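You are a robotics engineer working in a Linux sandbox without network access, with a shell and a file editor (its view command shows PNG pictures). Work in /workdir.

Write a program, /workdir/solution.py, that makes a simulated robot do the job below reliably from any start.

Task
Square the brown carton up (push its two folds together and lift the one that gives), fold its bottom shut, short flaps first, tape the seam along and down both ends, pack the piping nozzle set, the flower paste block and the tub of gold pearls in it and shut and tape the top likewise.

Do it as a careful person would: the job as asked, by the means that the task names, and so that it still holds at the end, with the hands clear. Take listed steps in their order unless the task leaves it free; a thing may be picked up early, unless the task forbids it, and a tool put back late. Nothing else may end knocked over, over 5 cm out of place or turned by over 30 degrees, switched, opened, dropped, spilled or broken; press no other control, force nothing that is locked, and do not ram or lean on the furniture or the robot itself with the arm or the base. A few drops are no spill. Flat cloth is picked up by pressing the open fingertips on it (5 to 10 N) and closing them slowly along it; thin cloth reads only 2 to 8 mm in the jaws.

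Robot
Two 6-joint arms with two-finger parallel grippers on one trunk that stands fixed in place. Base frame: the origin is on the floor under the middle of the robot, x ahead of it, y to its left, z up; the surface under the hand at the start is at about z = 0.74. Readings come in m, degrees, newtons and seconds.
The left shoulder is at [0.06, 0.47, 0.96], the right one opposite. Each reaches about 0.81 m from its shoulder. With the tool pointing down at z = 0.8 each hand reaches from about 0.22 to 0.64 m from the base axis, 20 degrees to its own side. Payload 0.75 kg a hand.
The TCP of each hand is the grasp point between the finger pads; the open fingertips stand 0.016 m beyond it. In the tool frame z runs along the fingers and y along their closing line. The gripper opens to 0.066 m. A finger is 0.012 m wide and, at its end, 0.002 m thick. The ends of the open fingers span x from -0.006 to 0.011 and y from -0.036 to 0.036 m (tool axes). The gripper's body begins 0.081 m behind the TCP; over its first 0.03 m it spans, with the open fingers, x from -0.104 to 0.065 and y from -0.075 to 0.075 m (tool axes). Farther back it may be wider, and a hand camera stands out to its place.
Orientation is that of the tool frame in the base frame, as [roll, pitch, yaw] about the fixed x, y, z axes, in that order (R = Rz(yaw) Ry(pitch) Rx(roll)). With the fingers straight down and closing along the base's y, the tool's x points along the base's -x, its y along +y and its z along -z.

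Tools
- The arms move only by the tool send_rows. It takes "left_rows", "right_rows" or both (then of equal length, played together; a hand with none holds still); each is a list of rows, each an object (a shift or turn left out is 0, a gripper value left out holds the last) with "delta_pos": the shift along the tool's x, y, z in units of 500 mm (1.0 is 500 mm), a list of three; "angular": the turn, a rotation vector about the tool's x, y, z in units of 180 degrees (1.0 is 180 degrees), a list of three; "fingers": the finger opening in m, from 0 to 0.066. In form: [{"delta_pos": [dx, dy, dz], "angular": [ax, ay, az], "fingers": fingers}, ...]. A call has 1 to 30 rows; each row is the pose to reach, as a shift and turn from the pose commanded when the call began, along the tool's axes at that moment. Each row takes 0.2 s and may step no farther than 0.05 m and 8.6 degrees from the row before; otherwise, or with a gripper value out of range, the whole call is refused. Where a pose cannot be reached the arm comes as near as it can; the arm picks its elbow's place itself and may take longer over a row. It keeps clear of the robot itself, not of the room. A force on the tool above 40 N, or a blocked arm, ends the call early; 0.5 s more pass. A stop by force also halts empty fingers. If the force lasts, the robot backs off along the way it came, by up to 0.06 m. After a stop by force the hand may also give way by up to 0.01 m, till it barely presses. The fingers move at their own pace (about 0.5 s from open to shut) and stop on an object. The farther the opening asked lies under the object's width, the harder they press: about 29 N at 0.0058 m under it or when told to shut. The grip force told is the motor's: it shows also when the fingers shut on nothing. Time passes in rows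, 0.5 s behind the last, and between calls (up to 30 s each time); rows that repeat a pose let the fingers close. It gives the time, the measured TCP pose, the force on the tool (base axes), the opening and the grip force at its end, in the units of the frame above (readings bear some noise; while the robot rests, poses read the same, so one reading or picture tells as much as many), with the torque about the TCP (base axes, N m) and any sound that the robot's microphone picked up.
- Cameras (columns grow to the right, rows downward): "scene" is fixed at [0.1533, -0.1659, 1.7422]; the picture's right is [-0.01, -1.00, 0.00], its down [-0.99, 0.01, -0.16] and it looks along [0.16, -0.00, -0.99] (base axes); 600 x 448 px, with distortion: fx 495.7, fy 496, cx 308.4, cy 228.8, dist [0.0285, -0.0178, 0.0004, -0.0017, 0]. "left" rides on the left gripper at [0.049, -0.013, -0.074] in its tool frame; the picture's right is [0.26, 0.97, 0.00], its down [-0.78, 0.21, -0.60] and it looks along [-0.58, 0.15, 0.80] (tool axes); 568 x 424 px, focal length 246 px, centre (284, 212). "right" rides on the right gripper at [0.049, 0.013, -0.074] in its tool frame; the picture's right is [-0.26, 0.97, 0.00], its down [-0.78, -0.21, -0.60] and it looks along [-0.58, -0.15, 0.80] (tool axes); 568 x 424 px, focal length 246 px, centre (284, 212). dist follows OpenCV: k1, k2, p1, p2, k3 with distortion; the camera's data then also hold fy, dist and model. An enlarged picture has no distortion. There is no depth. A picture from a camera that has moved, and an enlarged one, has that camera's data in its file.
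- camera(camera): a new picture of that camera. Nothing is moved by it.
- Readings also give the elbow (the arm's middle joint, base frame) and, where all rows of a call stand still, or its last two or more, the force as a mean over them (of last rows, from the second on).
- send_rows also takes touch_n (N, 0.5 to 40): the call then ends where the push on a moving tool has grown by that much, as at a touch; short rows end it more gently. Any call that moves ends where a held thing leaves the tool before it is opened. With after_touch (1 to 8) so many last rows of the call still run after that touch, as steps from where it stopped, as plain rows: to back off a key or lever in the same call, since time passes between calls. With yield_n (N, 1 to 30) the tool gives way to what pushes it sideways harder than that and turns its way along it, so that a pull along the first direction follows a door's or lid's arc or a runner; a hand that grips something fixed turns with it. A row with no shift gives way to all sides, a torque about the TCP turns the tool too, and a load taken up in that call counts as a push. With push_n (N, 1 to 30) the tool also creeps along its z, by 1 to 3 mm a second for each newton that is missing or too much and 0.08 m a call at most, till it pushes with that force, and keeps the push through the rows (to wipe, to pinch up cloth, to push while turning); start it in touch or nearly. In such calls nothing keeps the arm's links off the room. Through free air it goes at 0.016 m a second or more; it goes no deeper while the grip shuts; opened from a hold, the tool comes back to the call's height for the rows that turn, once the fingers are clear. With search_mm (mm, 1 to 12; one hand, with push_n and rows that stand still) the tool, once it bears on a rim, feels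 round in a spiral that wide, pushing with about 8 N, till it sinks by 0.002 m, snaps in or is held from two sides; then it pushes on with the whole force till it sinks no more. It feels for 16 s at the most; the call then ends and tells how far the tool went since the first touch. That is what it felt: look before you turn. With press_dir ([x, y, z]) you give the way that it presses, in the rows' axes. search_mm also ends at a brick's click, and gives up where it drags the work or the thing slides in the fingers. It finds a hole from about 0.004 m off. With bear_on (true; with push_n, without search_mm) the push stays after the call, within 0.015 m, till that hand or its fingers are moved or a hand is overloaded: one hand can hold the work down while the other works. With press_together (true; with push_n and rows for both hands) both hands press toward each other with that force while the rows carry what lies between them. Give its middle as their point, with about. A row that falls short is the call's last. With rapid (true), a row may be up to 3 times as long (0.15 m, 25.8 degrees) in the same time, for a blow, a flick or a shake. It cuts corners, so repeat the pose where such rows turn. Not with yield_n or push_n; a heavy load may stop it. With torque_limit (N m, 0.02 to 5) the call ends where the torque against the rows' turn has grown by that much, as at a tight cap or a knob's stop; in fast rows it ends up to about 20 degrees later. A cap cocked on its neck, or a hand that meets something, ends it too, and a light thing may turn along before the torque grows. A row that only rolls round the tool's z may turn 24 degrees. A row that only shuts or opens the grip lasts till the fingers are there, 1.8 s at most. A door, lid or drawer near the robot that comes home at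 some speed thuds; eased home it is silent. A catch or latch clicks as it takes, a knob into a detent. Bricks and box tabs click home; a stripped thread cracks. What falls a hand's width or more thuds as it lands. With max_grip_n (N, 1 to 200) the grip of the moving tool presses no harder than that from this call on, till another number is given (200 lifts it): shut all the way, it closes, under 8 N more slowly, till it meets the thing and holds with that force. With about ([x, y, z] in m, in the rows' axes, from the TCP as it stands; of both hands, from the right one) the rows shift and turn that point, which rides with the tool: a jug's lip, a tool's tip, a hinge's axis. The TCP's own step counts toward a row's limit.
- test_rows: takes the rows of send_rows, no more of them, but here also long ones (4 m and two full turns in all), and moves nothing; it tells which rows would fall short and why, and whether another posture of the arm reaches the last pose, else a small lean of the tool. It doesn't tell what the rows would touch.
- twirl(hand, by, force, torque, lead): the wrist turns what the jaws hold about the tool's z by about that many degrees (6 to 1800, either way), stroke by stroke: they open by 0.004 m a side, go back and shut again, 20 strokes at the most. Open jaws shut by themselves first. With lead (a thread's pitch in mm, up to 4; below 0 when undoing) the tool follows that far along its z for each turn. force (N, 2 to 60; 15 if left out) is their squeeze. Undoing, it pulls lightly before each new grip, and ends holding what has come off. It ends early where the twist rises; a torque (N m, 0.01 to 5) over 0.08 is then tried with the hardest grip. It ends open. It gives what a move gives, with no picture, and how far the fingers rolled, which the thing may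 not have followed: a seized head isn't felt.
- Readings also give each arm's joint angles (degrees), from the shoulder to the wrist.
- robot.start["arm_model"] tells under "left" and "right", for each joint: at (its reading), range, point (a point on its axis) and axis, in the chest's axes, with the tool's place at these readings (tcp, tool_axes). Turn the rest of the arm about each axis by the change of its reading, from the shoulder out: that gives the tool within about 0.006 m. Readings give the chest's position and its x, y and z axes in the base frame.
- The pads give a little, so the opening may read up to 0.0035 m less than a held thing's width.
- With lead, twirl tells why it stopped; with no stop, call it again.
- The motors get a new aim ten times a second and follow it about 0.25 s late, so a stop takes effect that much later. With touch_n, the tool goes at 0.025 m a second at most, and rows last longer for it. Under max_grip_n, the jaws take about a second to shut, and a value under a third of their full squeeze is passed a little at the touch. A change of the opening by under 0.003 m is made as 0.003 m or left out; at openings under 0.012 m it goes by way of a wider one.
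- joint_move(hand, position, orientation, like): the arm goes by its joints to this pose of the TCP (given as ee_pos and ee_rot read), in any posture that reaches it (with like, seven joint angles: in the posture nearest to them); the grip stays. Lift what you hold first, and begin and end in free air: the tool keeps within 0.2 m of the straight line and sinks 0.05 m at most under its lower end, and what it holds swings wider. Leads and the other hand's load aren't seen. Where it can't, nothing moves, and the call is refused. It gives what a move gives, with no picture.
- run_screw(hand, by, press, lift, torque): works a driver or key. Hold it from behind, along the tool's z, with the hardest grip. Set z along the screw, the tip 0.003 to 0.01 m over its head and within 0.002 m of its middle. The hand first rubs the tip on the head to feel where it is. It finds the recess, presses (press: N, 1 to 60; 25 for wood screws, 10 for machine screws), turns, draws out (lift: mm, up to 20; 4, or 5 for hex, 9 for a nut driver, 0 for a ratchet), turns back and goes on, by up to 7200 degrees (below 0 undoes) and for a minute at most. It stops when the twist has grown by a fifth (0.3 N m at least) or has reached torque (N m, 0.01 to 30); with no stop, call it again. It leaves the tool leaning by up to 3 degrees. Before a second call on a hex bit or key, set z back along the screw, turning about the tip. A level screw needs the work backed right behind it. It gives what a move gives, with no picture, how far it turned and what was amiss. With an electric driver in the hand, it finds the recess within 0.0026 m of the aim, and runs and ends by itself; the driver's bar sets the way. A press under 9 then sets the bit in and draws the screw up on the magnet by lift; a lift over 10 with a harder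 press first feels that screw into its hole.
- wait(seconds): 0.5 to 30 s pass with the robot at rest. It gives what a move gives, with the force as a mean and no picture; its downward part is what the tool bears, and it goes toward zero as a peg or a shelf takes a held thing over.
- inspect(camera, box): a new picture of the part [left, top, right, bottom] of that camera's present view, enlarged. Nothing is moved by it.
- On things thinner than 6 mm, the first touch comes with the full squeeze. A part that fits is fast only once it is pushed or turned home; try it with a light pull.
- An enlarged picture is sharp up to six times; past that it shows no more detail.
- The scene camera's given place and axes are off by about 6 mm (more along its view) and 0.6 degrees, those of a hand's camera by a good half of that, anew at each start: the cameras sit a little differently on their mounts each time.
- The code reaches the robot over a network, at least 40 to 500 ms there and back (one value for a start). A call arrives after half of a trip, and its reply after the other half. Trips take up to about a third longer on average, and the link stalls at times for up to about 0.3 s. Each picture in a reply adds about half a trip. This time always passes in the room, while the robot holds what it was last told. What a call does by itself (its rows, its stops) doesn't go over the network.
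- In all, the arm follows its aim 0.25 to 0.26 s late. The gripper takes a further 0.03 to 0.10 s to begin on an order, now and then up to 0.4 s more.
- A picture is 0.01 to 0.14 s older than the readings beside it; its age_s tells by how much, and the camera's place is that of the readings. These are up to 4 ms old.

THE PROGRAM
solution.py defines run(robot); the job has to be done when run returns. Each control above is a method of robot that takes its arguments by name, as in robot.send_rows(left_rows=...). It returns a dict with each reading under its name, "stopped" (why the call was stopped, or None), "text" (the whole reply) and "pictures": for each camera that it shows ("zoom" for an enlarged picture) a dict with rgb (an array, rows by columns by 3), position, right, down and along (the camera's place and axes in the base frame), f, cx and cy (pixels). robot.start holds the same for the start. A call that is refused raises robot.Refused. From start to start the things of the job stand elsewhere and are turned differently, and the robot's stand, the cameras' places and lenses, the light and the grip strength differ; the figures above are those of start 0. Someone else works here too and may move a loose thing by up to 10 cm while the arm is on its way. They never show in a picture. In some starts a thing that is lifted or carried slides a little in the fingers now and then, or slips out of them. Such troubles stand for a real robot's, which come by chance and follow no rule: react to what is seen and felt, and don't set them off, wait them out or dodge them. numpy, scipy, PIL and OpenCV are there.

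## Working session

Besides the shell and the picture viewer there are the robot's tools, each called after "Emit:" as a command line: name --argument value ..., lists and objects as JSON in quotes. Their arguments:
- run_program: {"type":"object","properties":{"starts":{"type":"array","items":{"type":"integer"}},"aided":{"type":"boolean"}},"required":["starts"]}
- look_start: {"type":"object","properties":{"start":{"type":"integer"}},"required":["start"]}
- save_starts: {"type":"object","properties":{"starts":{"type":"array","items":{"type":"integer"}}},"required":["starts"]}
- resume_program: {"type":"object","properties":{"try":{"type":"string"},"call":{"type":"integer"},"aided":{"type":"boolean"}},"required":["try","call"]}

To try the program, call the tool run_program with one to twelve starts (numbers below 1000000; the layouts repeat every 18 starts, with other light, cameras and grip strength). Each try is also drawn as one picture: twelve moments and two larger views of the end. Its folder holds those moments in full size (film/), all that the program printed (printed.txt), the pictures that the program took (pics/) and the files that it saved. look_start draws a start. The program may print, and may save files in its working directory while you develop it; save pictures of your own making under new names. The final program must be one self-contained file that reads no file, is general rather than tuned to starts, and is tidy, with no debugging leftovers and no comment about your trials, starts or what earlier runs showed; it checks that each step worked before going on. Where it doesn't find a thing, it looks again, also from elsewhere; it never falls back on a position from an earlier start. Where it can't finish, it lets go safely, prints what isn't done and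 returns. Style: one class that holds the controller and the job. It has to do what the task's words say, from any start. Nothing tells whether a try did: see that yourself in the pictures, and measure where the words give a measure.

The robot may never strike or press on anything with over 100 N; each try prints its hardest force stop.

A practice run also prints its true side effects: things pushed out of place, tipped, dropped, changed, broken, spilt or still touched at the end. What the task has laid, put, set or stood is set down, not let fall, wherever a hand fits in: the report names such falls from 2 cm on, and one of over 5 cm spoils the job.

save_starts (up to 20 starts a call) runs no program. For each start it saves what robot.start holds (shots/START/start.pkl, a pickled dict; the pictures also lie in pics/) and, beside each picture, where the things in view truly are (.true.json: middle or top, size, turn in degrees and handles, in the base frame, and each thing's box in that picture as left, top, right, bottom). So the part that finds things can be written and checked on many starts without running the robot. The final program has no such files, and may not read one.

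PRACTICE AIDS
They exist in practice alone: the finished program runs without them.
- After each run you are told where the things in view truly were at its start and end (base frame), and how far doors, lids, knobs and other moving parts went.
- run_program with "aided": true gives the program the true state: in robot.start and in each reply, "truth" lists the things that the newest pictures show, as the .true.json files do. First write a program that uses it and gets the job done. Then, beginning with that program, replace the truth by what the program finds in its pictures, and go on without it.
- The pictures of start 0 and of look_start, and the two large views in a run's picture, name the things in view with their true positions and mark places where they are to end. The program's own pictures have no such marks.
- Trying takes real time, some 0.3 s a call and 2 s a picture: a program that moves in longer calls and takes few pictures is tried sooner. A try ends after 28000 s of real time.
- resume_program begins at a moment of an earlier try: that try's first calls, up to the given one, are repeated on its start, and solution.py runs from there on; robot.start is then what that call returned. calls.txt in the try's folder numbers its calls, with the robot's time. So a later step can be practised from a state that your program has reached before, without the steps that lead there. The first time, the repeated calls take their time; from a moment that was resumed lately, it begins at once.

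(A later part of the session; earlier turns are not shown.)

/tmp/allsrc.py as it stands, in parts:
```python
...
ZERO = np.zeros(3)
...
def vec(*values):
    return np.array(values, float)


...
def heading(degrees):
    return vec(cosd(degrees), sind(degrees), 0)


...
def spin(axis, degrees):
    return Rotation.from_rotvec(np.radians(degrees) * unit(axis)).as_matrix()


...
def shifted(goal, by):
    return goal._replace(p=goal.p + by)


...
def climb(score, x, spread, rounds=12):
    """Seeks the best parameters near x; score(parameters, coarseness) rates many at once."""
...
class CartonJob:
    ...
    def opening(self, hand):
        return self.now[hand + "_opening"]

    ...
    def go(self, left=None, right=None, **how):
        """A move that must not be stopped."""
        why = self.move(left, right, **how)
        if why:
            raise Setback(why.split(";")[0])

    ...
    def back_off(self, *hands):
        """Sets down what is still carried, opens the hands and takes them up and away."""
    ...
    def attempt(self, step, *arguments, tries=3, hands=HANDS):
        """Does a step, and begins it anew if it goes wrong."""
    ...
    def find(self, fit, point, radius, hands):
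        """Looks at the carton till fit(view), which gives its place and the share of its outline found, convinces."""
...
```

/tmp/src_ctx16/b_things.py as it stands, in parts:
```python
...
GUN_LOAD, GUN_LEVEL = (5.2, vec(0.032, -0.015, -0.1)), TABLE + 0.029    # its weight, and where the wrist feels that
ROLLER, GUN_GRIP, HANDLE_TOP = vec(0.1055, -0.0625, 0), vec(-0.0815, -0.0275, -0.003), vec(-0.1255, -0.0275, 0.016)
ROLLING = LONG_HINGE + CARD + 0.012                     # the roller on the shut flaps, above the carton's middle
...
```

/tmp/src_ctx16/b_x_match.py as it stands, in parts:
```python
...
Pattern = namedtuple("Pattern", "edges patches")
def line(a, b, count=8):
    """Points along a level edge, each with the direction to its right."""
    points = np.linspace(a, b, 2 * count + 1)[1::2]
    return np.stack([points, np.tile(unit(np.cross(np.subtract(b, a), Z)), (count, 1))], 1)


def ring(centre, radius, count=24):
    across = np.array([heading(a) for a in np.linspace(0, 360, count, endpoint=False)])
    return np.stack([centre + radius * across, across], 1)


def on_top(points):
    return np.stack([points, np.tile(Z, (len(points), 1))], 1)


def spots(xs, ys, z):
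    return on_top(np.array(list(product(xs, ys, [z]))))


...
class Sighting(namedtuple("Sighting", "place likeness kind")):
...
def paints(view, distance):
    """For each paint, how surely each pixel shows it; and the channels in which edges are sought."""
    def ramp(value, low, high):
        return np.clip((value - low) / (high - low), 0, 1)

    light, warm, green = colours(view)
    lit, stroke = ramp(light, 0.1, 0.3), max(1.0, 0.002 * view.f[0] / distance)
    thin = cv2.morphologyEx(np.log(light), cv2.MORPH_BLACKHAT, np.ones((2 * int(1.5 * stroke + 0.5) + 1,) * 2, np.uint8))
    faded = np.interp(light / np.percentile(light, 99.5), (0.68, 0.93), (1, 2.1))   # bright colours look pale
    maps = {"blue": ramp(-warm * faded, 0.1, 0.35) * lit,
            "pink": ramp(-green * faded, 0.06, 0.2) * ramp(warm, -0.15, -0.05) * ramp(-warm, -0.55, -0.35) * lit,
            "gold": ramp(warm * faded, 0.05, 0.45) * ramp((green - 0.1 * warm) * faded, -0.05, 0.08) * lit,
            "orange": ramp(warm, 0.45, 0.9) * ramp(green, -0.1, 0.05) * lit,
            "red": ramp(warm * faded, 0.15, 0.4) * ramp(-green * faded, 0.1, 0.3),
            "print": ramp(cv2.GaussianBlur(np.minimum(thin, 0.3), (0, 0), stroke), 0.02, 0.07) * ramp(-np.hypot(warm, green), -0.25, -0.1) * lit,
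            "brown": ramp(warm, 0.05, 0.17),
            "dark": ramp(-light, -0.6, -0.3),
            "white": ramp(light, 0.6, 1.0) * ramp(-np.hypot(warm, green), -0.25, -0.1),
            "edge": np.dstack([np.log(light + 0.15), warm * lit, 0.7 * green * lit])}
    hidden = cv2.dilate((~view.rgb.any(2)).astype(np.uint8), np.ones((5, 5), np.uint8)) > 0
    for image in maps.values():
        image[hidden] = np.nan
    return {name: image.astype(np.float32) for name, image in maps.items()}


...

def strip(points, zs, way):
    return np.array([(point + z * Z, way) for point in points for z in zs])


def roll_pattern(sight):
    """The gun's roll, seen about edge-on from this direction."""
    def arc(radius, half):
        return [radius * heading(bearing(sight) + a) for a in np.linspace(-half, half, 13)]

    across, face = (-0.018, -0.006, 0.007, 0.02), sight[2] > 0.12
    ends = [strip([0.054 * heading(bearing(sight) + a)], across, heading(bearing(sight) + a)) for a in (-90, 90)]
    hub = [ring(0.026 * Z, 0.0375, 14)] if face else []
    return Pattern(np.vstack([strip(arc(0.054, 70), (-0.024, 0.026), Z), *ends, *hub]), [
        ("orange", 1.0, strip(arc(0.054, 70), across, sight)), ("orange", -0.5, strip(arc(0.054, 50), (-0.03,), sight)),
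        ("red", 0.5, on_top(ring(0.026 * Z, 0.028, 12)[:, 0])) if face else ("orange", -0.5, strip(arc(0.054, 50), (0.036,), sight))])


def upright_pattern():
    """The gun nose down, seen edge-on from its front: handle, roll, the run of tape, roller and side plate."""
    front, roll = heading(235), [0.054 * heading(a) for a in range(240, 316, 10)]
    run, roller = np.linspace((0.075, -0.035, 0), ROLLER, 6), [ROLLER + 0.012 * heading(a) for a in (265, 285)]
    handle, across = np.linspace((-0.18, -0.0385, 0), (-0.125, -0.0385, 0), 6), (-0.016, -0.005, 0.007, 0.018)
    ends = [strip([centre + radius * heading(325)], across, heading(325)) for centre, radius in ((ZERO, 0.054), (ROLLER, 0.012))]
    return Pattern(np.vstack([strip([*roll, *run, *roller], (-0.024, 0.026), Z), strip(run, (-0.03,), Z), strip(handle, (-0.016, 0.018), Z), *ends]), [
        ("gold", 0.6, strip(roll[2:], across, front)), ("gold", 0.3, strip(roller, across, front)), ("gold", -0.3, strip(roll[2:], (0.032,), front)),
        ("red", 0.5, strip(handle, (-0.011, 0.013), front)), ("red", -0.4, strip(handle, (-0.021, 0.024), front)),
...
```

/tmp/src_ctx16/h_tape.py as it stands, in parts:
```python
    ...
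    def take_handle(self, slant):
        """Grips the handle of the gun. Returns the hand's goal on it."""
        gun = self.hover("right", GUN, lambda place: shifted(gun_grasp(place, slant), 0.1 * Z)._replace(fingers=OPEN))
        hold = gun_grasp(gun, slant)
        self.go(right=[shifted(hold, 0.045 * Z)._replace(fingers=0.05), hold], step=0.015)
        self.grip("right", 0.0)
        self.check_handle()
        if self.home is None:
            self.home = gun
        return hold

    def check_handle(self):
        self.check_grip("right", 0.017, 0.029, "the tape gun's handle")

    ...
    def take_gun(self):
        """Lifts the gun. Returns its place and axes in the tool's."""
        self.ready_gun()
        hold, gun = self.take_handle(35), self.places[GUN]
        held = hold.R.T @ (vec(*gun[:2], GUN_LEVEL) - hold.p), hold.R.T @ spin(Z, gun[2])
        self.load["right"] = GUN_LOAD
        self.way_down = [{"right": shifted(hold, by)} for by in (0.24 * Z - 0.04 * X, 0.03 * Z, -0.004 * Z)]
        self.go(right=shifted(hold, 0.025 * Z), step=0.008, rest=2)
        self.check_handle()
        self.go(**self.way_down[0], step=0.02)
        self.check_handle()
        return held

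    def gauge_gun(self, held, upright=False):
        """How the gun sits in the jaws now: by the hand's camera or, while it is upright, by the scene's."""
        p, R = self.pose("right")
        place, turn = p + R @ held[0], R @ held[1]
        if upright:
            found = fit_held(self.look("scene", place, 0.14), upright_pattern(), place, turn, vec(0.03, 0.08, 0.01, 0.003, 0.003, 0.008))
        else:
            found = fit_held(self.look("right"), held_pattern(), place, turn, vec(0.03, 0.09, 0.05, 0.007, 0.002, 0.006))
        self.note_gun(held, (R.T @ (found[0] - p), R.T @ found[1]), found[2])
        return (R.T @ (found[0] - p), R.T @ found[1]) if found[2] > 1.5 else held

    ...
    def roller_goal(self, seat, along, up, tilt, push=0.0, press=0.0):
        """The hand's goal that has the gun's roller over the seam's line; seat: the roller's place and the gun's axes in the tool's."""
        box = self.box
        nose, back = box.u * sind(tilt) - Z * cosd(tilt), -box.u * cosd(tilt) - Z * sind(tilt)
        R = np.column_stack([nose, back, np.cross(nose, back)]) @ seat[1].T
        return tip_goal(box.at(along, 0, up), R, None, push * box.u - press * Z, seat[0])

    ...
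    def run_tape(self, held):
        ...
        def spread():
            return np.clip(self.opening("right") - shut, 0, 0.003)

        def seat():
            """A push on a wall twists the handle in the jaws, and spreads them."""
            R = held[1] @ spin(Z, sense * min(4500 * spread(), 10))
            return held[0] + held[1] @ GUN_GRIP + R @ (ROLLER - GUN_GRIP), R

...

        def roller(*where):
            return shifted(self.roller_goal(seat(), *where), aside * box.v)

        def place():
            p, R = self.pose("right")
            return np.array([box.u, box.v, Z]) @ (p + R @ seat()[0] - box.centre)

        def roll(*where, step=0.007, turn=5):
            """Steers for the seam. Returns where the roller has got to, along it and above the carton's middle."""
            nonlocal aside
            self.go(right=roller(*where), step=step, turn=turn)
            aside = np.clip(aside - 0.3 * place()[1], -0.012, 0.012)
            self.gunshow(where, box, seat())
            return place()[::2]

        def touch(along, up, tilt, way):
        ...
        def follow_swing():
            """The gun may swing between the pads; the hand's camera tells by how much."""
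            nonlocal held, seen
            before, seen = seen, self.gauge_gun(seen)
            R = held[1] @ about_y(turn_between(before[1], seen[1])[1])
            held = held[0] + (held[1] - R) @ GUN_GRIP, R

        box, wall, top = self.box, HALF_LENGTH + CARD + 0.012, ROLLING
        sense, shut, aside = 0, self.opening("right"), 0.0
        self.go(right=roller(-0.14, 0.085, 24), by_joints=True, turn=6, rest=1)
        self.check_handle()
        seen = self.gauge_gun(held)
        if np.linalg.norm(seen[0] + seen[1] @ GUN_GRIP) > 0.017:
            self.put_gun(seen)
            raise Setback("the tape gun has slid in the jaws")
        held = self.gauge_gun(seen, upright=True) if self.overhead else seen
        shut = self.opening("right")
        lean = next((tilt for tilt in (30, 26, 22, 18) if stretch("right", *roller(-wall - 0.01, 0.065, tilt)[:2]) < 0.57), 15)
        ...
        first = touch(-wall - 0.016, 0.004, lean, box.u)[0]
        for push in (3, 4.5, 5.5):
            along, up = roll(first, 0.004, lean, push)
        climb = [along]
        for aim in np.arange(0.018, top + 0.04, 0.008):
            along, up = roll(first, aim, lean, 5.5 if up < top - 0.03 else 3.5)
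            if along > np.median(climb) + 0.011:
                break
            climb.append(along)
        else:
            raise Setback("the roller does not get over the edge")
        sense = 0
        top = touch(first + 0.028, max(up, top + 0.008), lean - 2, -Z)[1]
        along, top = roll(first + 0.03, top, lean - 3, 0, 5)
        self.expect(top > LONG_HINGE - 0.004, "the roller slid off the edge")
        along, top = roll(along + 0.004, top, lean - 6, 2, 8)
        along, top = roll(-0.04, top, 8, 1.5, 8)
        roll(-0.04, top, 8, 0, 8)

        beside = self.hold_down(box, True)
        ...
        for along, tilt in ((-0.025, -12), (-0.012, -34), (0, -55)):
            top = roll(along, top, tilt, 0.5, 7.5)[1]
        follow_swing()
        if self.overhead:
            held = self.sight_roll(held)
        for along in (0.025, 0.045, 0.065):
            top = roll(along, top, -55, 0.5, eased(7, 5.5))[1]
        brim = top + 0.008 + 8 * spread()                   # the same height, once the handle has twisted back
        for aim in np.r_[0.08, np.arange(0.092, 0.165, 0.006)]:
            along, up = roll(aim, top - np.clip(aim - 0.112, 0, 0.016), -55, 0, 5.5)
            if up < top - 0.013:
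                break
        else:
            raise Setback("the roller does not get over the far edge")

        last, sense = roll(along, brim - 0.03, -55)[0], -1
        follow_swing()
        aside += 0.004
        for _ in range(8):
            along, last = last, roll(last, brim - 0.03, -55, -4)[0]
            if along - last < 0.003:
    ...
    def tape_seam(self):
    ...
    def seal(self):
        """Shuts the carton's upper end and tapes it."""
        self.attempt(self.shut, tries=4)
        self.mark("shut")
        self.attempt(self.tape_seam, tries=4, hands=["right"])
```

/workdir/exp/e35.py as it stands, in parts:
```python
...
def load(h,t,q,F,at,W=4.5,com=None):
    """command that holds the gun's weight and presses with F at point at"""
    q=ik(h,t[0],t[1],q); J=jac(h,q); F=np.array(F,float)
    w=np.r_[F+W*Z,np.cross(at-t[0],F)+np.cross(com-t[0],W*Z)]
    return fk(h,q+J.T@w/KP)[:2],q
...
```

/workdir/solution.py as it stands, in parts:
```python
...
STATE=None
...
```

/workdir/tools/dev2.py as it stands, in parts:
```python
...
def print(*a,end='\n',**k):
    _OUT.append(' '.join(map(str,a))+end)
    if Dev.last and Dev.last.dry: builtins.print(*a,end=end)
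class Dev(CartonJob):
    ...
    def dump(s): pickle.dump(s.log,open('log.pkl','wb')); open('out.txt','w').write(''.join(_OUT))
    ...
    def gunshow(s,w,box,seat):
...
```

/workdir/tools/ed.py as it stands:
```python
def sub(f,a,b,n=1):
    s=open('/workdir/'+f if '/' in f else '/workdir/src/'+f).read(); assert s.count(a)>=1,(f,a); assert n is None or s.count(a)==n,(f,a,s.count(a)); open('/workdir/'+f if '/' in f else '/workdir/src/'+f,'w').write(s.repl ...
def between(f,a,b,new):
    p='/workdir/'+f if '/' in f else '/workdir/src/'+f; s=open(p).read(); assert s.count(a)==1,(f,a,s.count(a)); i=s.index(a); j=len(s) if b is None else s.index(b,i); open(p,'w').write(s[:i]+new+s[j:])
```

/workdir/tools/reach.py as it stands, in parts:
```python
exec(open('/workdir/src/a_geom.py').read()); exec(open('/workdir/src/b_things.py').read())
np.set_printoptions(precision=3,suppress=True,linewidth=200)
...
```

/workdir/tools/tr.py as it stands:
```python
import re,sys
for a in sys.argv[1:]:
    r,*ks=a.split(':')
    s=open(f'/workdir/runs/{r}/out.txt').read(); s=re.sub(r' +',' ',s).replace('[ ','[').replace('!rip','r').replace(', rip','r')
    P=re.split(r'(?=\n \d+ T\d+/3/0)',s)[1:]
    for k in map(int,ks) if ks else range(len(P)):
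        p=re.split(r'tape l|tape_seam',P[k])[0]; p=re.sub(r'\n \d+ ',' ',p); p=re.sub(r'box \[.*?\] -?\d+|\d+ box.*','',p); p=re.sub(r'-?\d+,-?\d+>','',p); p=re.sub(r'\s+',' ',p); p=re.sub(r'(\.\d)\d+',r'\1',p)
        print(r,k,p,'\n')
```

```bash
cd /workdir; python3 tools/tr.py 074_start208:0:2 | cut -c1-1500; cat /tmp/v3.py; sed -n 1,30p tools/heldset.py
```

```text
074_start208 0  T26/3/0 -123,-3,4o22.1 r T26/4.5/0 -123,-1,2o22.8 T26/5.5/0 -126,-2,-1o23.7 TRUE [-118 -2 2] th26 dw [-4 1 -3] r -122,-1,17o25.3 -119,-1,27o25.5 -119,-1,36o25.8 -118,-1,45o25.8 T26/3.5/0 -118,0,54o25.8 -93,2,76o23.0 273 felt 12 !snapr T23/0/5 -97,1,62 T20/2/8 -89,-1,59o22.3 TRUE [-76 -9 64] th24 dw [-1 -2 -4] rr T8/1.5/8 -34,-3,60o22.5 T8/0/8 -37,-3,59 T-12/0.5/7.5 -20,2,64o22.5 r T-34/0.5/7.5 -1,5,64o21.9 r T-55/0.5/7.5 7,-1,53o23.5 284 held [0. -4. 6.] [1 18 17] 2.1 285 roll [-3 -1] 1.0 r T-55/0.5/6.1 29,1,45o23.9 T-55/0.5/5.7 49,2,41o24.4 T-55/0.5/5.5 67,1,38o24.6 T-55/0/5.5 79,0,36 92,-1,35 98,-1,35 104,-1,35 111,0,35 115,1,32 !snap 140,-5,7 T-55/0/0 141,0,34 297 held [1. 9. -5.] [-2 -12 -37] 1.8 T-55/-4/0 118,2,45o22.8 T-55/-4/0 97,2,47o22.8 TRUE [125 -64 46] th-52 dw [5 -23 -4] T-55/-4/0 98,4,36o23.5 T-55/-3.6/0 99,1,33o24.2 T-55/-3/0 95,2,31o24.4 TRUE [126 -75 34] th-51 dw [13 -28 0] T-55/-3/0 94,1,23o24.4 T-55/-3/0 93,1,15o24.4 T-55/-3/0 93,1,6o24.4 TRUE [127 -81 8] th-51 dw [13 -30 -1] T-55/-3/0 92,0,-2o24.4 T-45/-3/0 92,1,-6o24.8 T-38/-3/0 96,1,-7o24.8 T-31/-3/0 96,1,-6o25.3 T-24/-3/0 91,0,-6o25.3 318 held [-1. -4. 7.] [11 19 15] 1.4 STOP 319 row 9 (right hand): the force on the tool passed its limit  

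074_start208 2  T30/3/0 -124,-2,4o22.1 r T30/4.5/0 -122,-2,5o22.5 T30/5.5/0 -127,-1,-1o23.7 TRUE [-120 -4 2] th29 dw [-2 0 -2] r -127,-3,16o24.6 -122,-1,28o25.5 -121,-2,37o25.8 T30/3.5/0 -120,0,45o25.8 -117,0,55o25.5 -94,1,75o23.2 471 felt 11 r T27/0/5 -98,1,61 T24/2/8 -90,-2,57o22.8 TRUE [-76 -12 64] th29 dw [-2 -1 -5] rr T8/1.5/8 -34,-2,57o23.0 T8/0/8 -35,-1,57 r T-12/0.5/7.5 -22,5,65o22.8 T-34/0.5/7.5 -3,5,65o21.9 rr T-55/0.5/7.5 9,-1,54o23.0 482 held [1. -3. 4.] [1 14 15] 2.1 483 roll [-3 -3] 1.0 r T-55/0.5/6.6 31,1,47o23.9 r T-55/0.5/5.7 48,1,43o24.2 r T-55/0.5/5.5 66,2,42o24.4 T-55/0/5.5 79,2,42 r 92,1,42 96,1,41 r 102,1,42 109,0,42 113,0,41 141,-6,12 T-55/0/0 142,-3,38 495 held [0. 10. -4.] [1 -12 -40] 1.8 T-55/-4/0 121,2,47o22.8 T-55/-4/0 101,1,49o22.8 TRUE [125 -53 46] th-52 dw [6 -20 -4] T-55/-4/0 101,0,43o23.2 T-55/-4/0 104,2,36o24.2 T-55/-3/0 100,2,34o24.6 TRUE [126 -63 34] th-51 dw [12 -25 -1] T-55/-3/0 98,1,26o24.6 T-55/-3/0 98,0,19o24.6 T-55/-3/0 97,0,10o24.6 TRUE [126 -69 10] th-51 dw [15 -27 0] T-55/-3/0 97,0,0o24.6 !snap T-45/-3/0 96,0,-3o25.1 513 held [-1. -11. 5.] [8 13 37] 1.4 STOP 514 row 9 (right hand): the force on the tool passed its limit  

_paints=paints
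def paints(view,distance):
    m=_paints(view,distance); light,warm,green=colours(view); ramp=lambda v,a,b:np.clip((v-a)/(b-a),0,1)
    m['tape']=(ramp(warm,0.25,0.6)*ramp(green+0.1*warm,-0.1,0.0)).astype(np.float32)
    return m
def held_pattern():
    def wall(bearings, zs, radius=0.054):
        return on_top(np.array([radius * heading(a) + z * Z for a in bearings for z in zs]))
    top, (x, y, z) = 0.026 * Z, HANDLE_TOP
    rim, hub, foot = (ring(*r, 72) for r in ((top, 0.054), (top, 0.0375), (top - 0.05 * Z, 0.054)))
    left, right = line((x + 0.06, y + 0.0102, z - 0.001), (x, y + 0.0102, z - 0.001), 16), line((x, y - 0.011, z - 0.004), (x + 0.06, y - 0.011, z - 0.004), 16)
    end = line((x + 0.0645, y - 0.007, z - 0.0015), (x + 0.0645, y + 0.007, z - 0.0015), 6)
    flanks = [strip([0.054 * heading(a)], np.linspace(-0.02, 0.02, 8), heading(a)) for a in (140, 262)]
    face, core = on_top(ring(top, 0.046, 72)[31:48, 0]), on_top(ring(top, 0.033, 72)[34:45, 0])
    up, low = np.linspace(-0.02, 0.02, 6), range(146, 185, 5)
    return Pattern(np.vstack([rim[30:50], hub[30:48], foot[29:40], *flanks, left, right, end]), [
        ("red", 0.5, spots(np.linspace(x, x + 0.061, 10), (y - 0.007, y + 0.007), z)), ("red", W[0], core), ("red", -0.3, face), ("tape", W[1], face),
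        ("red", 0.3, spots((x + 0.062,), (y - 0.005, y, y + 0.005), z)), ("red", -0.4, spots((x + 0.069, x + 0.073), (y - 0.005, y, y + 0.005), z)),
        ("tape", W[2], np.vstack([wall(low, (-0.021,)), wall((140,), up, 0.0515)])), ("tape", -W[2], np.vstack([wall(low, (-0.028,)), wall((140,), up, 0.057)]))])
SAG0=12; W=(0.15,0.1,0.8)
SPREAD=vec(0.03,0.11,0.07,0.006,0.002,0.005); FIRST=vec(0.03,0.1,0.04,0.008,0.002,0.007)
import warnings; warnings.simplefilter('ignore')
exec(open('/workdir/tools/gunset.py').read())
import re
from multiprocessing import Pool
def build():
    D=[]
    hold=gun_grasp(vec(0,0,0),35); nom=hold.R.T@(vec(0,0,GUN_LEVEL)-hold.p),hold.R.T
    for r in sorted(glob.glob('/workdir/runs/07[0-9]_*')+glob.glob('/workdir/runs/06[12]_*')+glob.glob('/workdir/runs/08[0-9]_*')):
        run=os.path.basename(r)
        if not os.path.exists(r+'/out.txt') or not glob.glob(r+'/state_*.pkl') or not os.path.exists(r+'/log.pkl'): continue
        txt=open(r+'/out.txt').read(); ns=[int(x) for x in re.findall(r'(\d+) held',txt)]; E=calib(run)['right']
        for l,p in shots(run):
            t=[t for t in l[3] or [] if t['name']=='red tape gun']
            if l[0] in ns and l[2]['camera']=='right' and t:
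                q=qof(l,'right'); P,R=forward('right',q+E[:6])[:2]
                c,Rg=tgun(t[0],R@nom[1])
                D.append((run[:3]+'_'+run[9:]+':'+str(l[0]),p,q,E,(R.T@(c-P),R.T@Rg),l[4]['right_opening']))
    return D
f='/workdir/out/set_held.pkl'
if not os.path.exists(f): pickle.dump(build(),open(f,'wb'))
D=pickle.load(open(f,'rb'))
hold=gun_grasp(vec(0,0,0),35); NOM=hold.R.T@(vec(0,0,GUN_LEVEL)-hold.p),hold.R.T
def rel(h): return np.degrees(turn_between(NOM[1],h[1]))
def gview(d): return true_view(loadview(d[1]),'right',d[2],d[3]),forward('right',d[2]+d[3][:6])[:2]
```

```bash
cd /workdir; sed -e 's/top - 0.05 \* Z/top - 0.0515 * Z/; s/top, (x, y, z) = 0.026/top, (x, y, z) = 0.025/; s/(-0.021,)/(-0.023,)/; s/(-0.028,)/(-0.030,)/; s/W=(0.15,0.1,0.8)/W=(0.25,0.2,0.7)/' /tmp/v3.py > /tmp/v9.py; (python3 tools/heldchk.py /tmp/v9.py | cut -c1-620 > /tmp/v9.out 2>&1 &) ; python3 - <<'E'
exec(open('/workdir/tools/ed.py').read())
sub('h_tape.py','''            nonlocal aside
            self.go(right=roller(*where), step=step, turn=turn)
            aside = np.clip(aside - 0.3 * place()[1], -0.012, 0.012)
            self.gunshow(where, box, seat())
            return place()[::2]
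''','''            nonlocal aside, stuck
            ripped = self.heard.count("rip")
            self.go(right=roller(*where), step=step, turn=turn)
            aside = np.clip(aside - 0.3 * place()[1], -0.012, 0.012)
            self.gunshow(where, box, seat())
            if self.heard.count("rip") > ripped:
                stuck = place()
            return place()[::2]

        def loose():
            """Tape that sticks rips off the roll. If it has been silent for long, the roller presses too little."""
            return np.linalg.norm(place() - stuck) > 0.024
''')
sub('h_tape.py','''        sense, shut, aside = 0, self.opening("right"), 0.0
''','''        sense, shut, aside, stuck = 0, self.opening("right"), 0.0, ZERO
''')
sub('h_tape.py','''            climb.append(along)
''','''            climb.append(along)
            if loose() and up < top - 0.024:
                roll(along, up - 0.005, lean, 6)
''')
sub('h_tape.py','''        for aim in np.r_[0.08, np.arange(0.092, 0.165, 0.006)]:
            along, up = roll(aim, top - np.clip(aim - 0.112, 0, 0.016), -55, 0, 5.5)
            if up < top - 0.013:
                break
''','''        dip = 0.016 - 5 * spread()                          # a twisted handle springs back beyond the edge
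        for aim in np.r_[0.08, np.arange(0.092, 0.165, 0.006)]:
            along, up = roll(aim, top - np.clip(aim - 0.112, 0, dip), -55, 0, 5.5 if aim < 0.112 else 4.5)
            if up < top - 0.013 or along > aim + 0.007:
                break
            if loose() and aim < 0.106:
                roll(along - 0.005, up, -55, -0.5, 7)
''')
E
cat > x/tp3.py <<'E'
def run(robot):
    b=Dev(robot,STATE); b.gunshots=((5.5,0),); b.walls=[cycle((0,0,0,0,1,0,0,0,0)).__next__]
    for k in range(3):
        try: b.tape_seam()
        except Setback as e: print('tape_seam:',e); b.back_off('right')
        b.dump()
E
sleep 65; cat /tmp/v9.out; cat tools/d.sh
```

```text
#!/bin/bash
for n in "$@"; do (python3 -W ignore /workdir/tools/dry2.py start $n 2>&1 >/dev/null | python3 -c "
import sys,re,ast
D={};rest=[]
for l in sys.stdin:
    m=re.match(r\">>> (\d+) \['(.*)'\] (.*)\",l)
    if not m: rest.append(l.strip()); continue
    for k,v in ast.literal_eval(m[3]).items():
        key=(m[2].split(':')[0],k); D.setdefault(key,[]).append((v,int(m[1])))
print('== $n:','; '.join(f'{f} {k} {min(v)[0]}@{min(v)[1]}' for (f,k),v in D.items() if not(k=='l table' and f=='square')),*rest[-3:])
") & 
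(( $(jobs -r | wc -l) >= 2 )) && wait -n; done; wait
```

```bash
cd /workdir; sleep 20; cat /tmp/v9.out; ls runs/074_start207/*.pkl; grep -n "^60[5-9]" runs/074_start207/calls.txt
```

```text
129 chains; first: roller err mean [ 4  0 -5] sd [4 5 6] rot mean [ 0.3 -0.1 -0.1] sd [1.6 1.3 0.8]
swing err pct [ 1.7  3.   4.2  5.7 11. ] q pct [1.5  2.07 2.32 2.49]
bad swing | 072_201:570 5 q2.3 | 072_25:555 6 q2.1 | 074_108:635 -5 q2.2 | 074_203:540 7 q2.4 | 074_208:297 6 q1.9 | 074_208:318* -10 q1.5 | 074_208:400 7 q1.9 | 074_208:421* -11 q1.7 | 074_208:495 7 q1.9 | 074_208:513* -8 q1.6 | 074_208:591 5 q2.1 | 074_31:484 5 q2.9
bad first | 061_6:228 [ 2 -7 12] q2.6 g[ 3 -1 -4] true[ -2   5 -11] | 074_203:491 [ 1  6 10] q2.2 g[  5   1 -11] true[  4  -6 -11]
runs/074_start207/log.pkl
runs/074_start207/state_1.pkl
runs/074_start207/state_1tube.pkl
runs/074_start207/state_2.pkl
runs/074_start207/state_2shut.pkl
runs/074_start207/state_3.pkl
runs/074_start207/state_4.pkl
runs/074_start207/state_5.pkl
runs/074_start207/state_5shut.pkl
runs/074_start207/state_6.pkl
runs/074_start207/state_7.pkl
605:605 1098.6 s send_rows
606:606 1098.8 s inspect
607:607 1100.9 s send_rows
608:608 1101.8 s send_rows
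609:609 1101.9 s inspect
```

```bash
cd /workdir; python3 - <<'E'
exec(open('/workdir/tools/ed.py').read())
between('b_x_match.py','def held_pattern():','def roll_pattern(sight):','''def strip(points, zs, way):
    return np.array([(point + z * Z, way) for point in points for z in zs])


def held_pattern():
    """What the hand's camera sees of the gun in the jaws: the near side of the roll, and the handle."""
    def border(low, radius):
        """Points along the roll's foot and up its flank."""
        return np.vstack([strip([0.054 * heading(a) for a in range(146, 185, 5)], (low,), Z),
                          strip([radius * heading(140)], np.linspace(-0.02, 0.02, 6), Z)])

    top, (x, y, z) = 0.025 * Z, HANDLE_TOP
    rim, hub, foot = (ring(centre, radius, 72) for centre, radius in ((top, 0.054), (top, 0.0375), (-0.0265 * Z, 0.054)))
    flanks = [strip([0.054 * heading(a)], np.linspace(-0.02, 0.02, 8), heading(a)) for a in (140, 262)]
    handle = [line((x + 0.06, y + 0.0102, z - 0.001), (x, y + 0.0102, z - 0.001), 16),
              line((x, y - 0.011, z - 0.004), (x + 0.06, y - 0.011, z - 0.004), 16),
              line((x + 0.0645, y - 0.007, z - 0.0015), (x + 0.0645, y + 0.007, z - 0.0015), 6)]
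    face, core, across = on_top(ring(top, 0.046, 72)[31:48, 0]), on_top(ring(top, 0.033, 72)[34:45, 0]), (y - 0.005, y, y + 0.005)
    return Pattern(np.vstack([rim[30:50], hub[30:48], foot[29:40], *flanks, *handle]), [
        ("red", 0.5, spots(np.linspace(x, x + 0.061, 10), (y - 0.007, y + 0.007), z)), ("red", 0.25, core), ("red", -0.3, face),
        ("red", 0.3, spots((x + 0.062,), across, z)), ("red", -0.4, spots((x + 0.069, x + 0.073), across, z)),
        ("tape", 0.2, face), ("tape", 0.7, border(-0.023, 0.0515)), ("tape", -0.7, border(-0.03, 0.057))])


''')
sub('b_x_match.py','''            "red": ramp(warm * faded''','''            "tape": ramp(warm, 0.25, 0.6) * ramp(green + 0.1 * warm, -0.1, 0.0),
            "red": ramp(warm * faded''')
sub('h_tape.py','''        held = hold.R.T @ (vec(*gun[:2], GUN_LEVEL) - hold.p), hold.R.T @ spin(Z, gun[2])
''','''        turn = hold.R.T @ spin(Z, gun[2]) @ spin(Y, GUN_SAG)
''')
sub('h_tape.py','''        self.check_handle()
        return held

    def gauge_gun(self, held, upright=False):''','''        self.check_handle()
        return -turn @ GUN_GRIP, turn

    def gauge_gun(self, held, upright=False):''')
sub('h_tape.py','vec(0.03, 0.09, 0.05, 0.007, 0.002, 0.006))','vec(0.03, 0.11, 0.06, 0.007, 0.002, 0.006))')
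sub('h_tape.py','if found[2] > 1.5 else held','if found[2] > 1.45 else held')
sub('b_things.py','''ROLLER, GUN_GRIP,''','''GUN_SAG = 12                                            # how far it tends to swing down between the pads
ROLLER, GUN_GRIP,''')
E
grep -n "def strip" src/*.py; python3 tools/mk2.py x/all.py; tools/d.sh 0 12 13 8; python3 tools/mk2.py x/tp3.py runs/074_start207/state_5shut.pkl
```

```text
src/b_x_match.py:197:def strip(points, zs, way):
== 0: stand_up l plate 10@82; fold_short arms 15@336
== 12: pick l plate 9@19; grip l plate 9@20; stand_up l plate 10@82; fold_short arms 15@336
== 13: fold_short arms 14@330
== 8: pick l plate 6@19; grip l plate 6@20; stand_up l plate 10@82; fold_short arms 15@336
```

Emit:
resume_program --try "074_start207" --call 607 --aided true

```text
start 207: the program ran to its end; ended at 1549 s after 276 calls; force stops 0; side effects: none; picture: runs/075_start207/film.png
truly, at the start (base frame, m): brown carton middle [0.395, -0.206, 0.742], turned -121.0 degrees; piping nozzle set middle [0.283, 0.085, 0.76], turned -71.0 degrees; brown carton inside top [0.356, -0.183, 0.818], turned -121.0 degrees; flower paste block middle [0.405, 0.045, 0.757], turned -61.0 degrees; tub of gold pearls middle [0.495, 0.05, 0.772], turned -99.0 degrees; brown carton back top flap middle [0.393, -0.38, 0.751], turned to 0.0 degrees (shut 90.0, open 0.0); brown carton back wall middle [0.317, -0.334, 0.751], turned to 178.0 degrees (shut 90.0, open 0.0); brown carton front top flap middle [0.471, -0.252, 0.742], turned to 0.0 degrees (shut 90.0, open 0.0); brown carton left top flap middle [0.483, -0.224, 0.748], turned to 0.0 degrees (shut 90.0, open 0.0); brown carton left wall middle [0.41, -0.18, 0.748], turned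 to 2.0 degrees (shut 90.0, open 0.0); brown carton back bottom flap middle [0.241, -0.288, 0.751], turned to 0.0 degrees (shut 90.0, open 0.0); brown carton front bottom flap middle [0.319, -0.16, 0.742], turned to 0.0 degrees (shut 90.0, open 0.0); brown carton left bottom flap middle [0.338, -0.136, 0.748], turned to 0.0 degrees (shut 90.0, open 0.0); red tape gun middle [0.393, -0.547, 0.769], turned 13.0 degrees; carton leaflet middle [0.701, -0.301, 0.873], turned -89.0 degrees
truly, at the end (base frame, m): brown carton middle [0.324, -0.213, 0.792], turned 146.0 degrees; red tape gun middle [0.409, -0.563, 0.769], turned 11.0 degrees; brown carton front top flap middle [0.345, -0.181, 0.843], turned to 90.2 degrees (shut 90.0, open 0.0); brown carton right top flap middle [0.311, -0.113, 0.839], turned to 90.0 degrees (shut 90.0, open 0.0); brown carton left top flap middle [0.427, -0.188, 0.839], turned to 90.0 degrees (shut 90.0, open 0.0); brown carton right wall middle [0.28, -0.091, 0.792], turned to 92.1 degrees (shut 90.0, open 0.0); brown carton back top flap middle [0.393, -0.12, 0.843], turned to 90.3 degrees (shut 90.0, open 0.0); brown carton left wall middle [0.457, -0.21, 0.792], turned to 92.1 degrees (shut 90.0, open 0.0); brown carton back wall middle [0.414, -0.089, 0.792], turned to 87.9 degrees (shut 90.0, open 0.0)
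truly, parts that move: brown carton back top flap turns from 90 (shut) to 0 (open) degrees: 0 at the start, -27.7 to 90.3 on the way, 90.3 at the end; brown carton back wall turns from 90 (shut) to 0 (open) degrees: 178 at the start, 45 to 178 on the way, 87.9 at the end; brown carton front top flap turns from 90 (shut) to 0 (open) degrees: 0 at the start, -26.5 to 90.3 on the way, 90.2 at the end; brown carton left top flap turns from 90 (shut) to 0 (open) degrees: 0 at the start, 0 to 138.8 on the way, 90 at the end; brown carton left wall turns from 90 (shut) to 0 (open) degrees: 2 at the start, 2 to 135 on the way, 92.1 at the end; brown carton back bottom flap turns from 90 (shut) to 0 (open) degrees: 0 at the start, -21.9 to 90.4 on the way, 90 at the end; brown carton front bottom flap turns from 90 (shut) to 0 (open) degrees: 0 at the start, -3.9 to 90.3 on the way, 90 at the end; brown carton left bottom flap turns from 90 (shut) to 0 (open) degrees: 0 at the start, -0.4 to 134.7 on the way, 89.7 at the end
```

```bash
cd /workdir; python3 tools/tr.py 075_start207 | cut -c1-1500; grep -E "tape [lr]|tape_seam" runs/075_start207/out.txt | cut -c1-200
```

```text
075_start207 0  T30/3/0 -125,-3,3o21.9 r T30/4.5/0 -122,-3,5o22.2 T30/5.5/0 -126,-1,1o23.1 TRUE [-121 -7 7] th28 dw [2 -1 -1] r -123,-1,15o24.6 -120,-2,30o25.2 -119,-2,37o25.5 T30/3.5/0 -119,-2,44o25.5 -95,3,66o23.1 641 felt 11 r T27/0/5 -97,1,60 r T24/2/8 -89,-2,57o21.9 rr T8/1.5/8 -34,1,58o22.2 T8/0/8 -36,-1,57 r T-12/0.5/7.5 -21,1,62o22.5 T-34/0.5/7.5 -2,7,63o21.9 T-55/0.5/7.5 7,-1,53o22.5 651 held [-0. -0. 5.] [4 17 3] 2.4 652 roll [1 -4] 1.2 r T-55/0.5/6.8 28,-1,46o23.4 r T-55/0.5/5.9 46,2,43o23.7 r T-55/0.5/5.6 66,1,42o24.0 r T-55/0/5.5 78,0,41 90,0,40 96,1,40 103,0,40 T-55/-0.5/7 100,-1,38o24.3 T-55/0/5.5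 109,-3,39 T-55/0/4.5 114,0,39 120,0,38 126,0,39 144,-4,20 T-55/0/0 144,0,37 667 held [-1. -2. -8.] [-6 -23 7] 2.3 r T-55/-4/0 120,0,48o22.2 T-55/-4/0 121,3,40o22.8 T-55/-4.1/0 125,2,32o24.0 r T-55/-3/0 121,3,31o24.3 TRUE [121 -12 30] th-55 dw [5 -6 0] T-55/-3/0 122,3,24o24.3 T-55/-3/0 122,2,15o24.3 T-55/-3/0 122,1,6o24.3 T-55/-3/0 121,0,-4o24.3 T-45/-3/0 120,0,-3o24.6 !snap T-38/-3/0 122,0,-2o24.6 683 held [0. 17. -1.] [3 -2 -57] 2.9 691  

075_start207 1  T30/3/0 -125,-2,3o21.9 r T30/4.5/0 -121,-3,5o22.2 T30/5.5/0 -127,-2,-1o23.4 TRUE [-120 -8 3] th27 dw [0 0 -1] -122,-2,18o24.9 -119,-1,27o25.5 -118,-3,37o25.5 T30/6/0 -115,-1,38o26.1 T30/3.5/0 -115,1,47o26.1 -115,1,54o26.1 -86,3,81o22.5 735 felt 15 !snapr T27/0/5 -95,1,63 r T24/2/8 -88,-3,59o22.2 rr T8/1.5/8 -36,3,60o22.5 T8/0/8 -36,1,59 r T-12/0.5/7.5 -20,1,64o22.5 T-34/0.5/7.5 -4,4,63o21.9 T-55/0.5/7.5 7,-1,53o22.5 745 held [-1. 0. 5.] [6 16 2] 2.4 746 roll [0 -5] 1.2 r T-55/0.5/6.8 28,0,47o23.4 r T-55/0.5/5.9 46,2,45o23.7 r T-55/0.5/5.6 66,2,42o24.0 r T-55/0/5.5 78,1,42 90,0,42 r 97,0,42 102,-1,42 108,0,42 r T-55/0/4.5 112,0,42 119,0,41 126,1,41 144,-5,21 T-55/0/0 145,-2,37 760 held [1. -0. -7.] [-6 -22 1] 2.5 r T-55/-4/0 123,1,48o22.2 T-55/-4/0 123,2,39o22.8 T-55/-4.1/0 128,2,34o23.7 T-55/-3.1/0 126,3,32o23.7 r T-55/-3.1/0 126,2,25o23.7 TRUE [121 -2 25] th-56 dw [3 -2 1] T-55/-3.1/0 127,1,15o24.0 r T-55/-3/0 127,1,6o24.0 !snapr T-55/-3/0 127,0,-3o24.0 T-45/-3/0 125,1,-2o24.3 !snap T-38/-3/0 126,1,-2o24.3 776 held [1. 15. 0.] [8 1 -54] 2.8 784  

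075_start207 2  T30/3/0 -125,-3,3o21.9 r T30/4.5/0 -121,-5,5o22.2 T30/5.5/0 -126,-4,0o23.1 TRUE [-121 -4 6] th27 dw [0 1 0] r -125,-5,18o23.1 -127,-4,22o23.4 r -129,0,32o23.7 r -122,1,48o24.3 T30/3.5/0 -90,6,70o22.8 831 felt 8 T27/0/5 -101,0,60 T24/2/8 -93,-1,57o21.9 rr T8/1.5/8 -34,-1,58o21.9 T8/0/8 -35,-1,57 r T-12/0.5/7.5 -25,1,61o21.9 T-34/0.5/7.5 -5,3,58o22.2 T-55/0.5/7.5 7,1,48o22.8 841 held [1. -1. 6.] [3 20 3] 2.6 842 roll [3 -2] 1.3 r T-55/0.5/6.5 26,3,47o22.8 r 45,4,48o23.1 r T-55/0.5/6.2 66,3,47o23.1 r T-55/0/5.5 80,1,47 r 90,1,48 96,0,47 103,0,47 r 109,0,47 T-55/0/4.5 114,1,47 119,2,44 141,-6,24 T-55/0/0 143,-4,35 855 held [0. 0. -7.] [-4 -20 0] 2.7 T-55/-4/0 122,-1,46o21.9 r T-55/-4/0 120,1,41o22.2 T-55/-4.5/0 123,1,36o23.1 r T-55/-3.8/0 125,0,27o23.4 T-55/-3.4/0 125,2,22o23.4 T-55/-3.4/0 125,2,14o23.4 TRUE [120 -1 17] th-57 dw [2 -2 2] r T-55/-3.4/0 124,1,5o23.4 !snapr T-55/-3.4/0 124,1,-5o23.4 T-45/-3.3/0 123,1,-6o23.4 !snap T-38/-3.3/0 125,2,-5o23.4 871 held [-1. -1. -0.] [11 0 1] 2.7 879  

691 tape l [2 2 2 2 2 2 2 2 2] [2 2 2 1 1 1 1 1]
693 tape r [3 3 3 3 3 3 3 3 3] [5 6 6 6 6 6 6 6]
784 tape l [2 2 2 2 2 2 2 2 2] [2 2 1 1 1 1 0 1]
786 tape r [3 3 3 3 3 3 3 3 3] [6 6 6 6 6 6 6 6]
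879 tape l [2 2 2 2 2 2 2 2 2] [2 2 2 1 0 0 0 1]
881 tape r [3 3 3 3 3 3 3 3 3] [6 5 6 6 6 6 6 6]
```

```bash
cd /workdir; python3 - <<'E'
import re,glob,collections,numpy as np
W1=collections.defaultdict(list);TP=collections.defaultdict(list);W2=collections.defaultdict(list)
for f in sorted(glob.glob('runs/0[67]*/out.txt')):
    s=open(f).read(); s=re.sub(r' +',' ',s).replace('[ ','[').replace('!rip','r').replace(', rip','r').replace('!snap','')
    for p in re.split(r'(?=\n \d+ T\d+/3/0)',s)[1:]:
        p=re.split(r'tape l|tape_seam',p)[0]
        ys=lambda c:[int(m.split()[1]) for m in re.findall(r'TRUE \[(.*?)\]',c)]
        n=lambda c:sum(len(x) for x in re.findall(r' (r+)\b',c))
        c=re.split(r'felt',p)[0]; c2=c[c.find('/5.5/0'):]
        o=max(map(float,re.findall(r'o(\d+\.\d)',c)))
        if ys(c): W1[int(np.round(ys(c)[0]/3)*3)].append('%d%s'%(n(c2),'w'*(o>25)))
        a,b=p.find('T-55/0.5/7.5'),p.find('T-55/0/0')
        e=re.search(r'T-45',p)
        if a<0 or b<0 or not e: continue
        top,far=p[a:b],p[b:e.start()]
        if ys(top): TP[int(np.round(ys(top)[0]/3)*3)].append(str(n(top)))
        if ys(far): W2[int(np.round(np.mean(ys(far))/3)*3)].append(str(n(far)))
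for nme,D in(('wall1',W1),('top',TP),('wall2',W2)):
    print(nme)
    for k in sorted(D): print('  ',k,*sorted(D[k]))
E
```

```text
wall1
   -33 0w
   -15 0w
   -12 0w 3
   -9 0w 0w 0w 3
   -6 0w 1 1 1w 1w 1w 1w 1w 1w 1w 2 2 2 2 2 2 2 2w 2w 3 3 3 3 4
   -3 1 1w 1w 1w 1w 1w 1w 1w 1w 1w 2 3 3 3 3 3 3 3 3 3 3 3 3 3 3 3 3 3 3 3 3 3 3 3
   0 2 2 2 2 2 2 2w 3 3 3 3 3 3 3 4
   3 2 2 3 3 3 3 3 3w 4
   6 3 3 3 3w
   9 4w
   39 0
   48 0
   57 0
   102 0
top
   -21 0
   -12 1
   -9 2 2 3 3 5 6
   -6 3 4 5 6 6
   -3 5 5 5 5 6 6 6 6 6 6
   0 3 4 4 4 4 4 4 5 5 5 5 5 5 5 5 6 6 6 6 6
   3 4 4 5 5 5 5 5 5 5 5 6
   6 4 5 5 5 5 6
   15 5
   24 0
   42 0
wall2
   -72 0
   -63 0 0
   -57 0
   -51 0
   -36 0 0
   -33 0
   -30 0 0
   -24 0
   -21 0
   -18 0 1
   -15 1
   -12 1 2 3 3 4
   -9 2 2 3 3 3 4 6
   -6 0 2 2 3 4 4 4 4 4 4 4 4 4 4 4 5
   -3 2 2 3 3 3 3 3 3 3 3 4 4 4 5
   0 0 0 2 2 3 3 3 3 3 4 4 4 4 4 4 4
   3 2 2 3 3 3 3 3 3 4 4
   6 2 3 3 3 4 4
   9 3
   15 0 1
   39 0
```

```bash
cd /workdir; python3 - <<'E'
import pickle
L=pickle.load(open('runs/074_start204/log.pkl','rb'))
print([(l[0],round(l[3]['left_opening']*1e3,1)) for l in L if l[0]>340 and l[1]=='send_rows' and l[3]['left_opening']<0.06])
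E
sed -n '/MARK 4/,$p' runs/074_start204/out.txt | cut -c1-150 | head -24
python3 - <<'E'
exec(open('/workdir/tools/ed.py').read())
sub('h_tape.py','''            nonlocal aside, stuck
            ripped = self.heard.count("rip")
            self.go(right=roller(*where), step=step, turn=turn)
            aside = np.clip(aside - 0.3 * place()[1], -0.012, 0.012)
            self.gunshow(where, box, seat())
            if self.heard.count("rip") > ripped:
                stuck = place()
            return place()[::2]

        def loose():
            """Tape that sticks rips off the roll. If it has been silent for long, the roller presses too little."""
            return np.linalg.norm(place() - stuck) > 0.024
''','''            nonlocal aside
            self.go(right=roller(*where), step=step, turn=turn)
            aside = np.clip(aside - 0.3 * (place()[1] - lane(where[0])), -0.012, 0.012)
            self.gunshow(where, box, seat())
            return place()[::2]
''')
sub('h_tape.py','''        def roller(*where):
            return shifted(self.roller_goal(seat(), *where), aside * box.v)
''','''        def lane(along):
            """Under load the roller strays to the front, so it is led a little behind the seam."""
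            return np.interp(along, (-wall, wall), (0.007, 0.003))

        def roller(*where):
            return shifted(self.roller_goal(seat(), *where), (lane(where[0]) + aside) * box.v)
''')
sub('h_tape.py','''        sense, shut, aside, stuck = 0, self.opening("right"), 0.0, ZERO
''','''        sense, shut, aside = 0, self.opening("right"), 0.0
''')
sub('h_tape.py','''            if loose() and up < top - 0.024:
                roll(along, up - 0.005, lean, 6)
''','')
sub('h_tape.py','''            if loose() and aim < 0.106:
                roll(along - 0.005, up, -55, -0.5, 7)
''','')
sub('h_tape.py','self.attempt(self.tape_seam, tries=4','self.attempt(self.tape_seam, tries=6')
E
```

```text
[(341, 45.5), (342, 45.5), (343, 45.5), (345, 45.5), (351, 51.2), (352, 51.2), (353, 51.2), (355, 0.0), (356, 0.0), (386, 38.9), (387, 38.9), (395, 39.3), (396, 39.3), (404, 38.9), (405, 38.9), (414, 39.3), (415, 39.3), (423, 38.9), (424, 38.9), (433, 39.3)]
MARK 4 332 t601
334 box [333  -6] g-270 err [-5 -6  2] -0.3 sh88/92 [0 0 0 0] s0.64 BB90 FB90 RB90
336 conf [-4  6  3] 0.42 0.41
344 box [329  54] g50 err [-7 -2  2] 0.1 sh86/92 [-14   0 -14   0] s0.78 BT-13 FB90 FT-13 LB90 RB90
346 box [329  54] g50 err [-7 -1  2] 0.2 sh85/92 [-14   0 -14   0] s0.82 BT-13 FB90 FT-13 LB90 RB90
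349 hover pipi [-1 -7 -1] 2.7
354 conf [ 0 -1  0] 0.74 0.71
!thud   STOP 355 row 5 (left hand): the held thing left the tool; the comman
pack: stopped in row 5 (left hand): the held thing left the tool
tie l 363 box [329  54] g50 err [-7 -1  2] 0.1 sh85/92 [-14   0 -14   0] s0.82 BT-13 FB90 FT-13 LB90 RB90
365 hover pipi [ 7 24 21] 1.3
369 seek pipi [197  64  38] 0.7
373 seek pipi [-10 -16  -2] 1.3
377 seek pipi [  2 -16  -1] 1.8
pack: the piping nozzle set lies awkwardly
384 hover pipi [ 8 -6 -1] 2.2
pack: the piping nozzle set is not in the jaws
393 hover pipi [ 7 -7 -3] 2.2
pack: the piping nozzle set is not in the jaws
402 hover pipi [ 8 -7  0] 2.2
pack: the piping nozzle set is not in the jaws
412 hover pipi [ 7 -7 -2] 2.2
pack: the piping nozzle set is not in the jaws
421 hover pipi [ 7 -7 -1] 2.2
```

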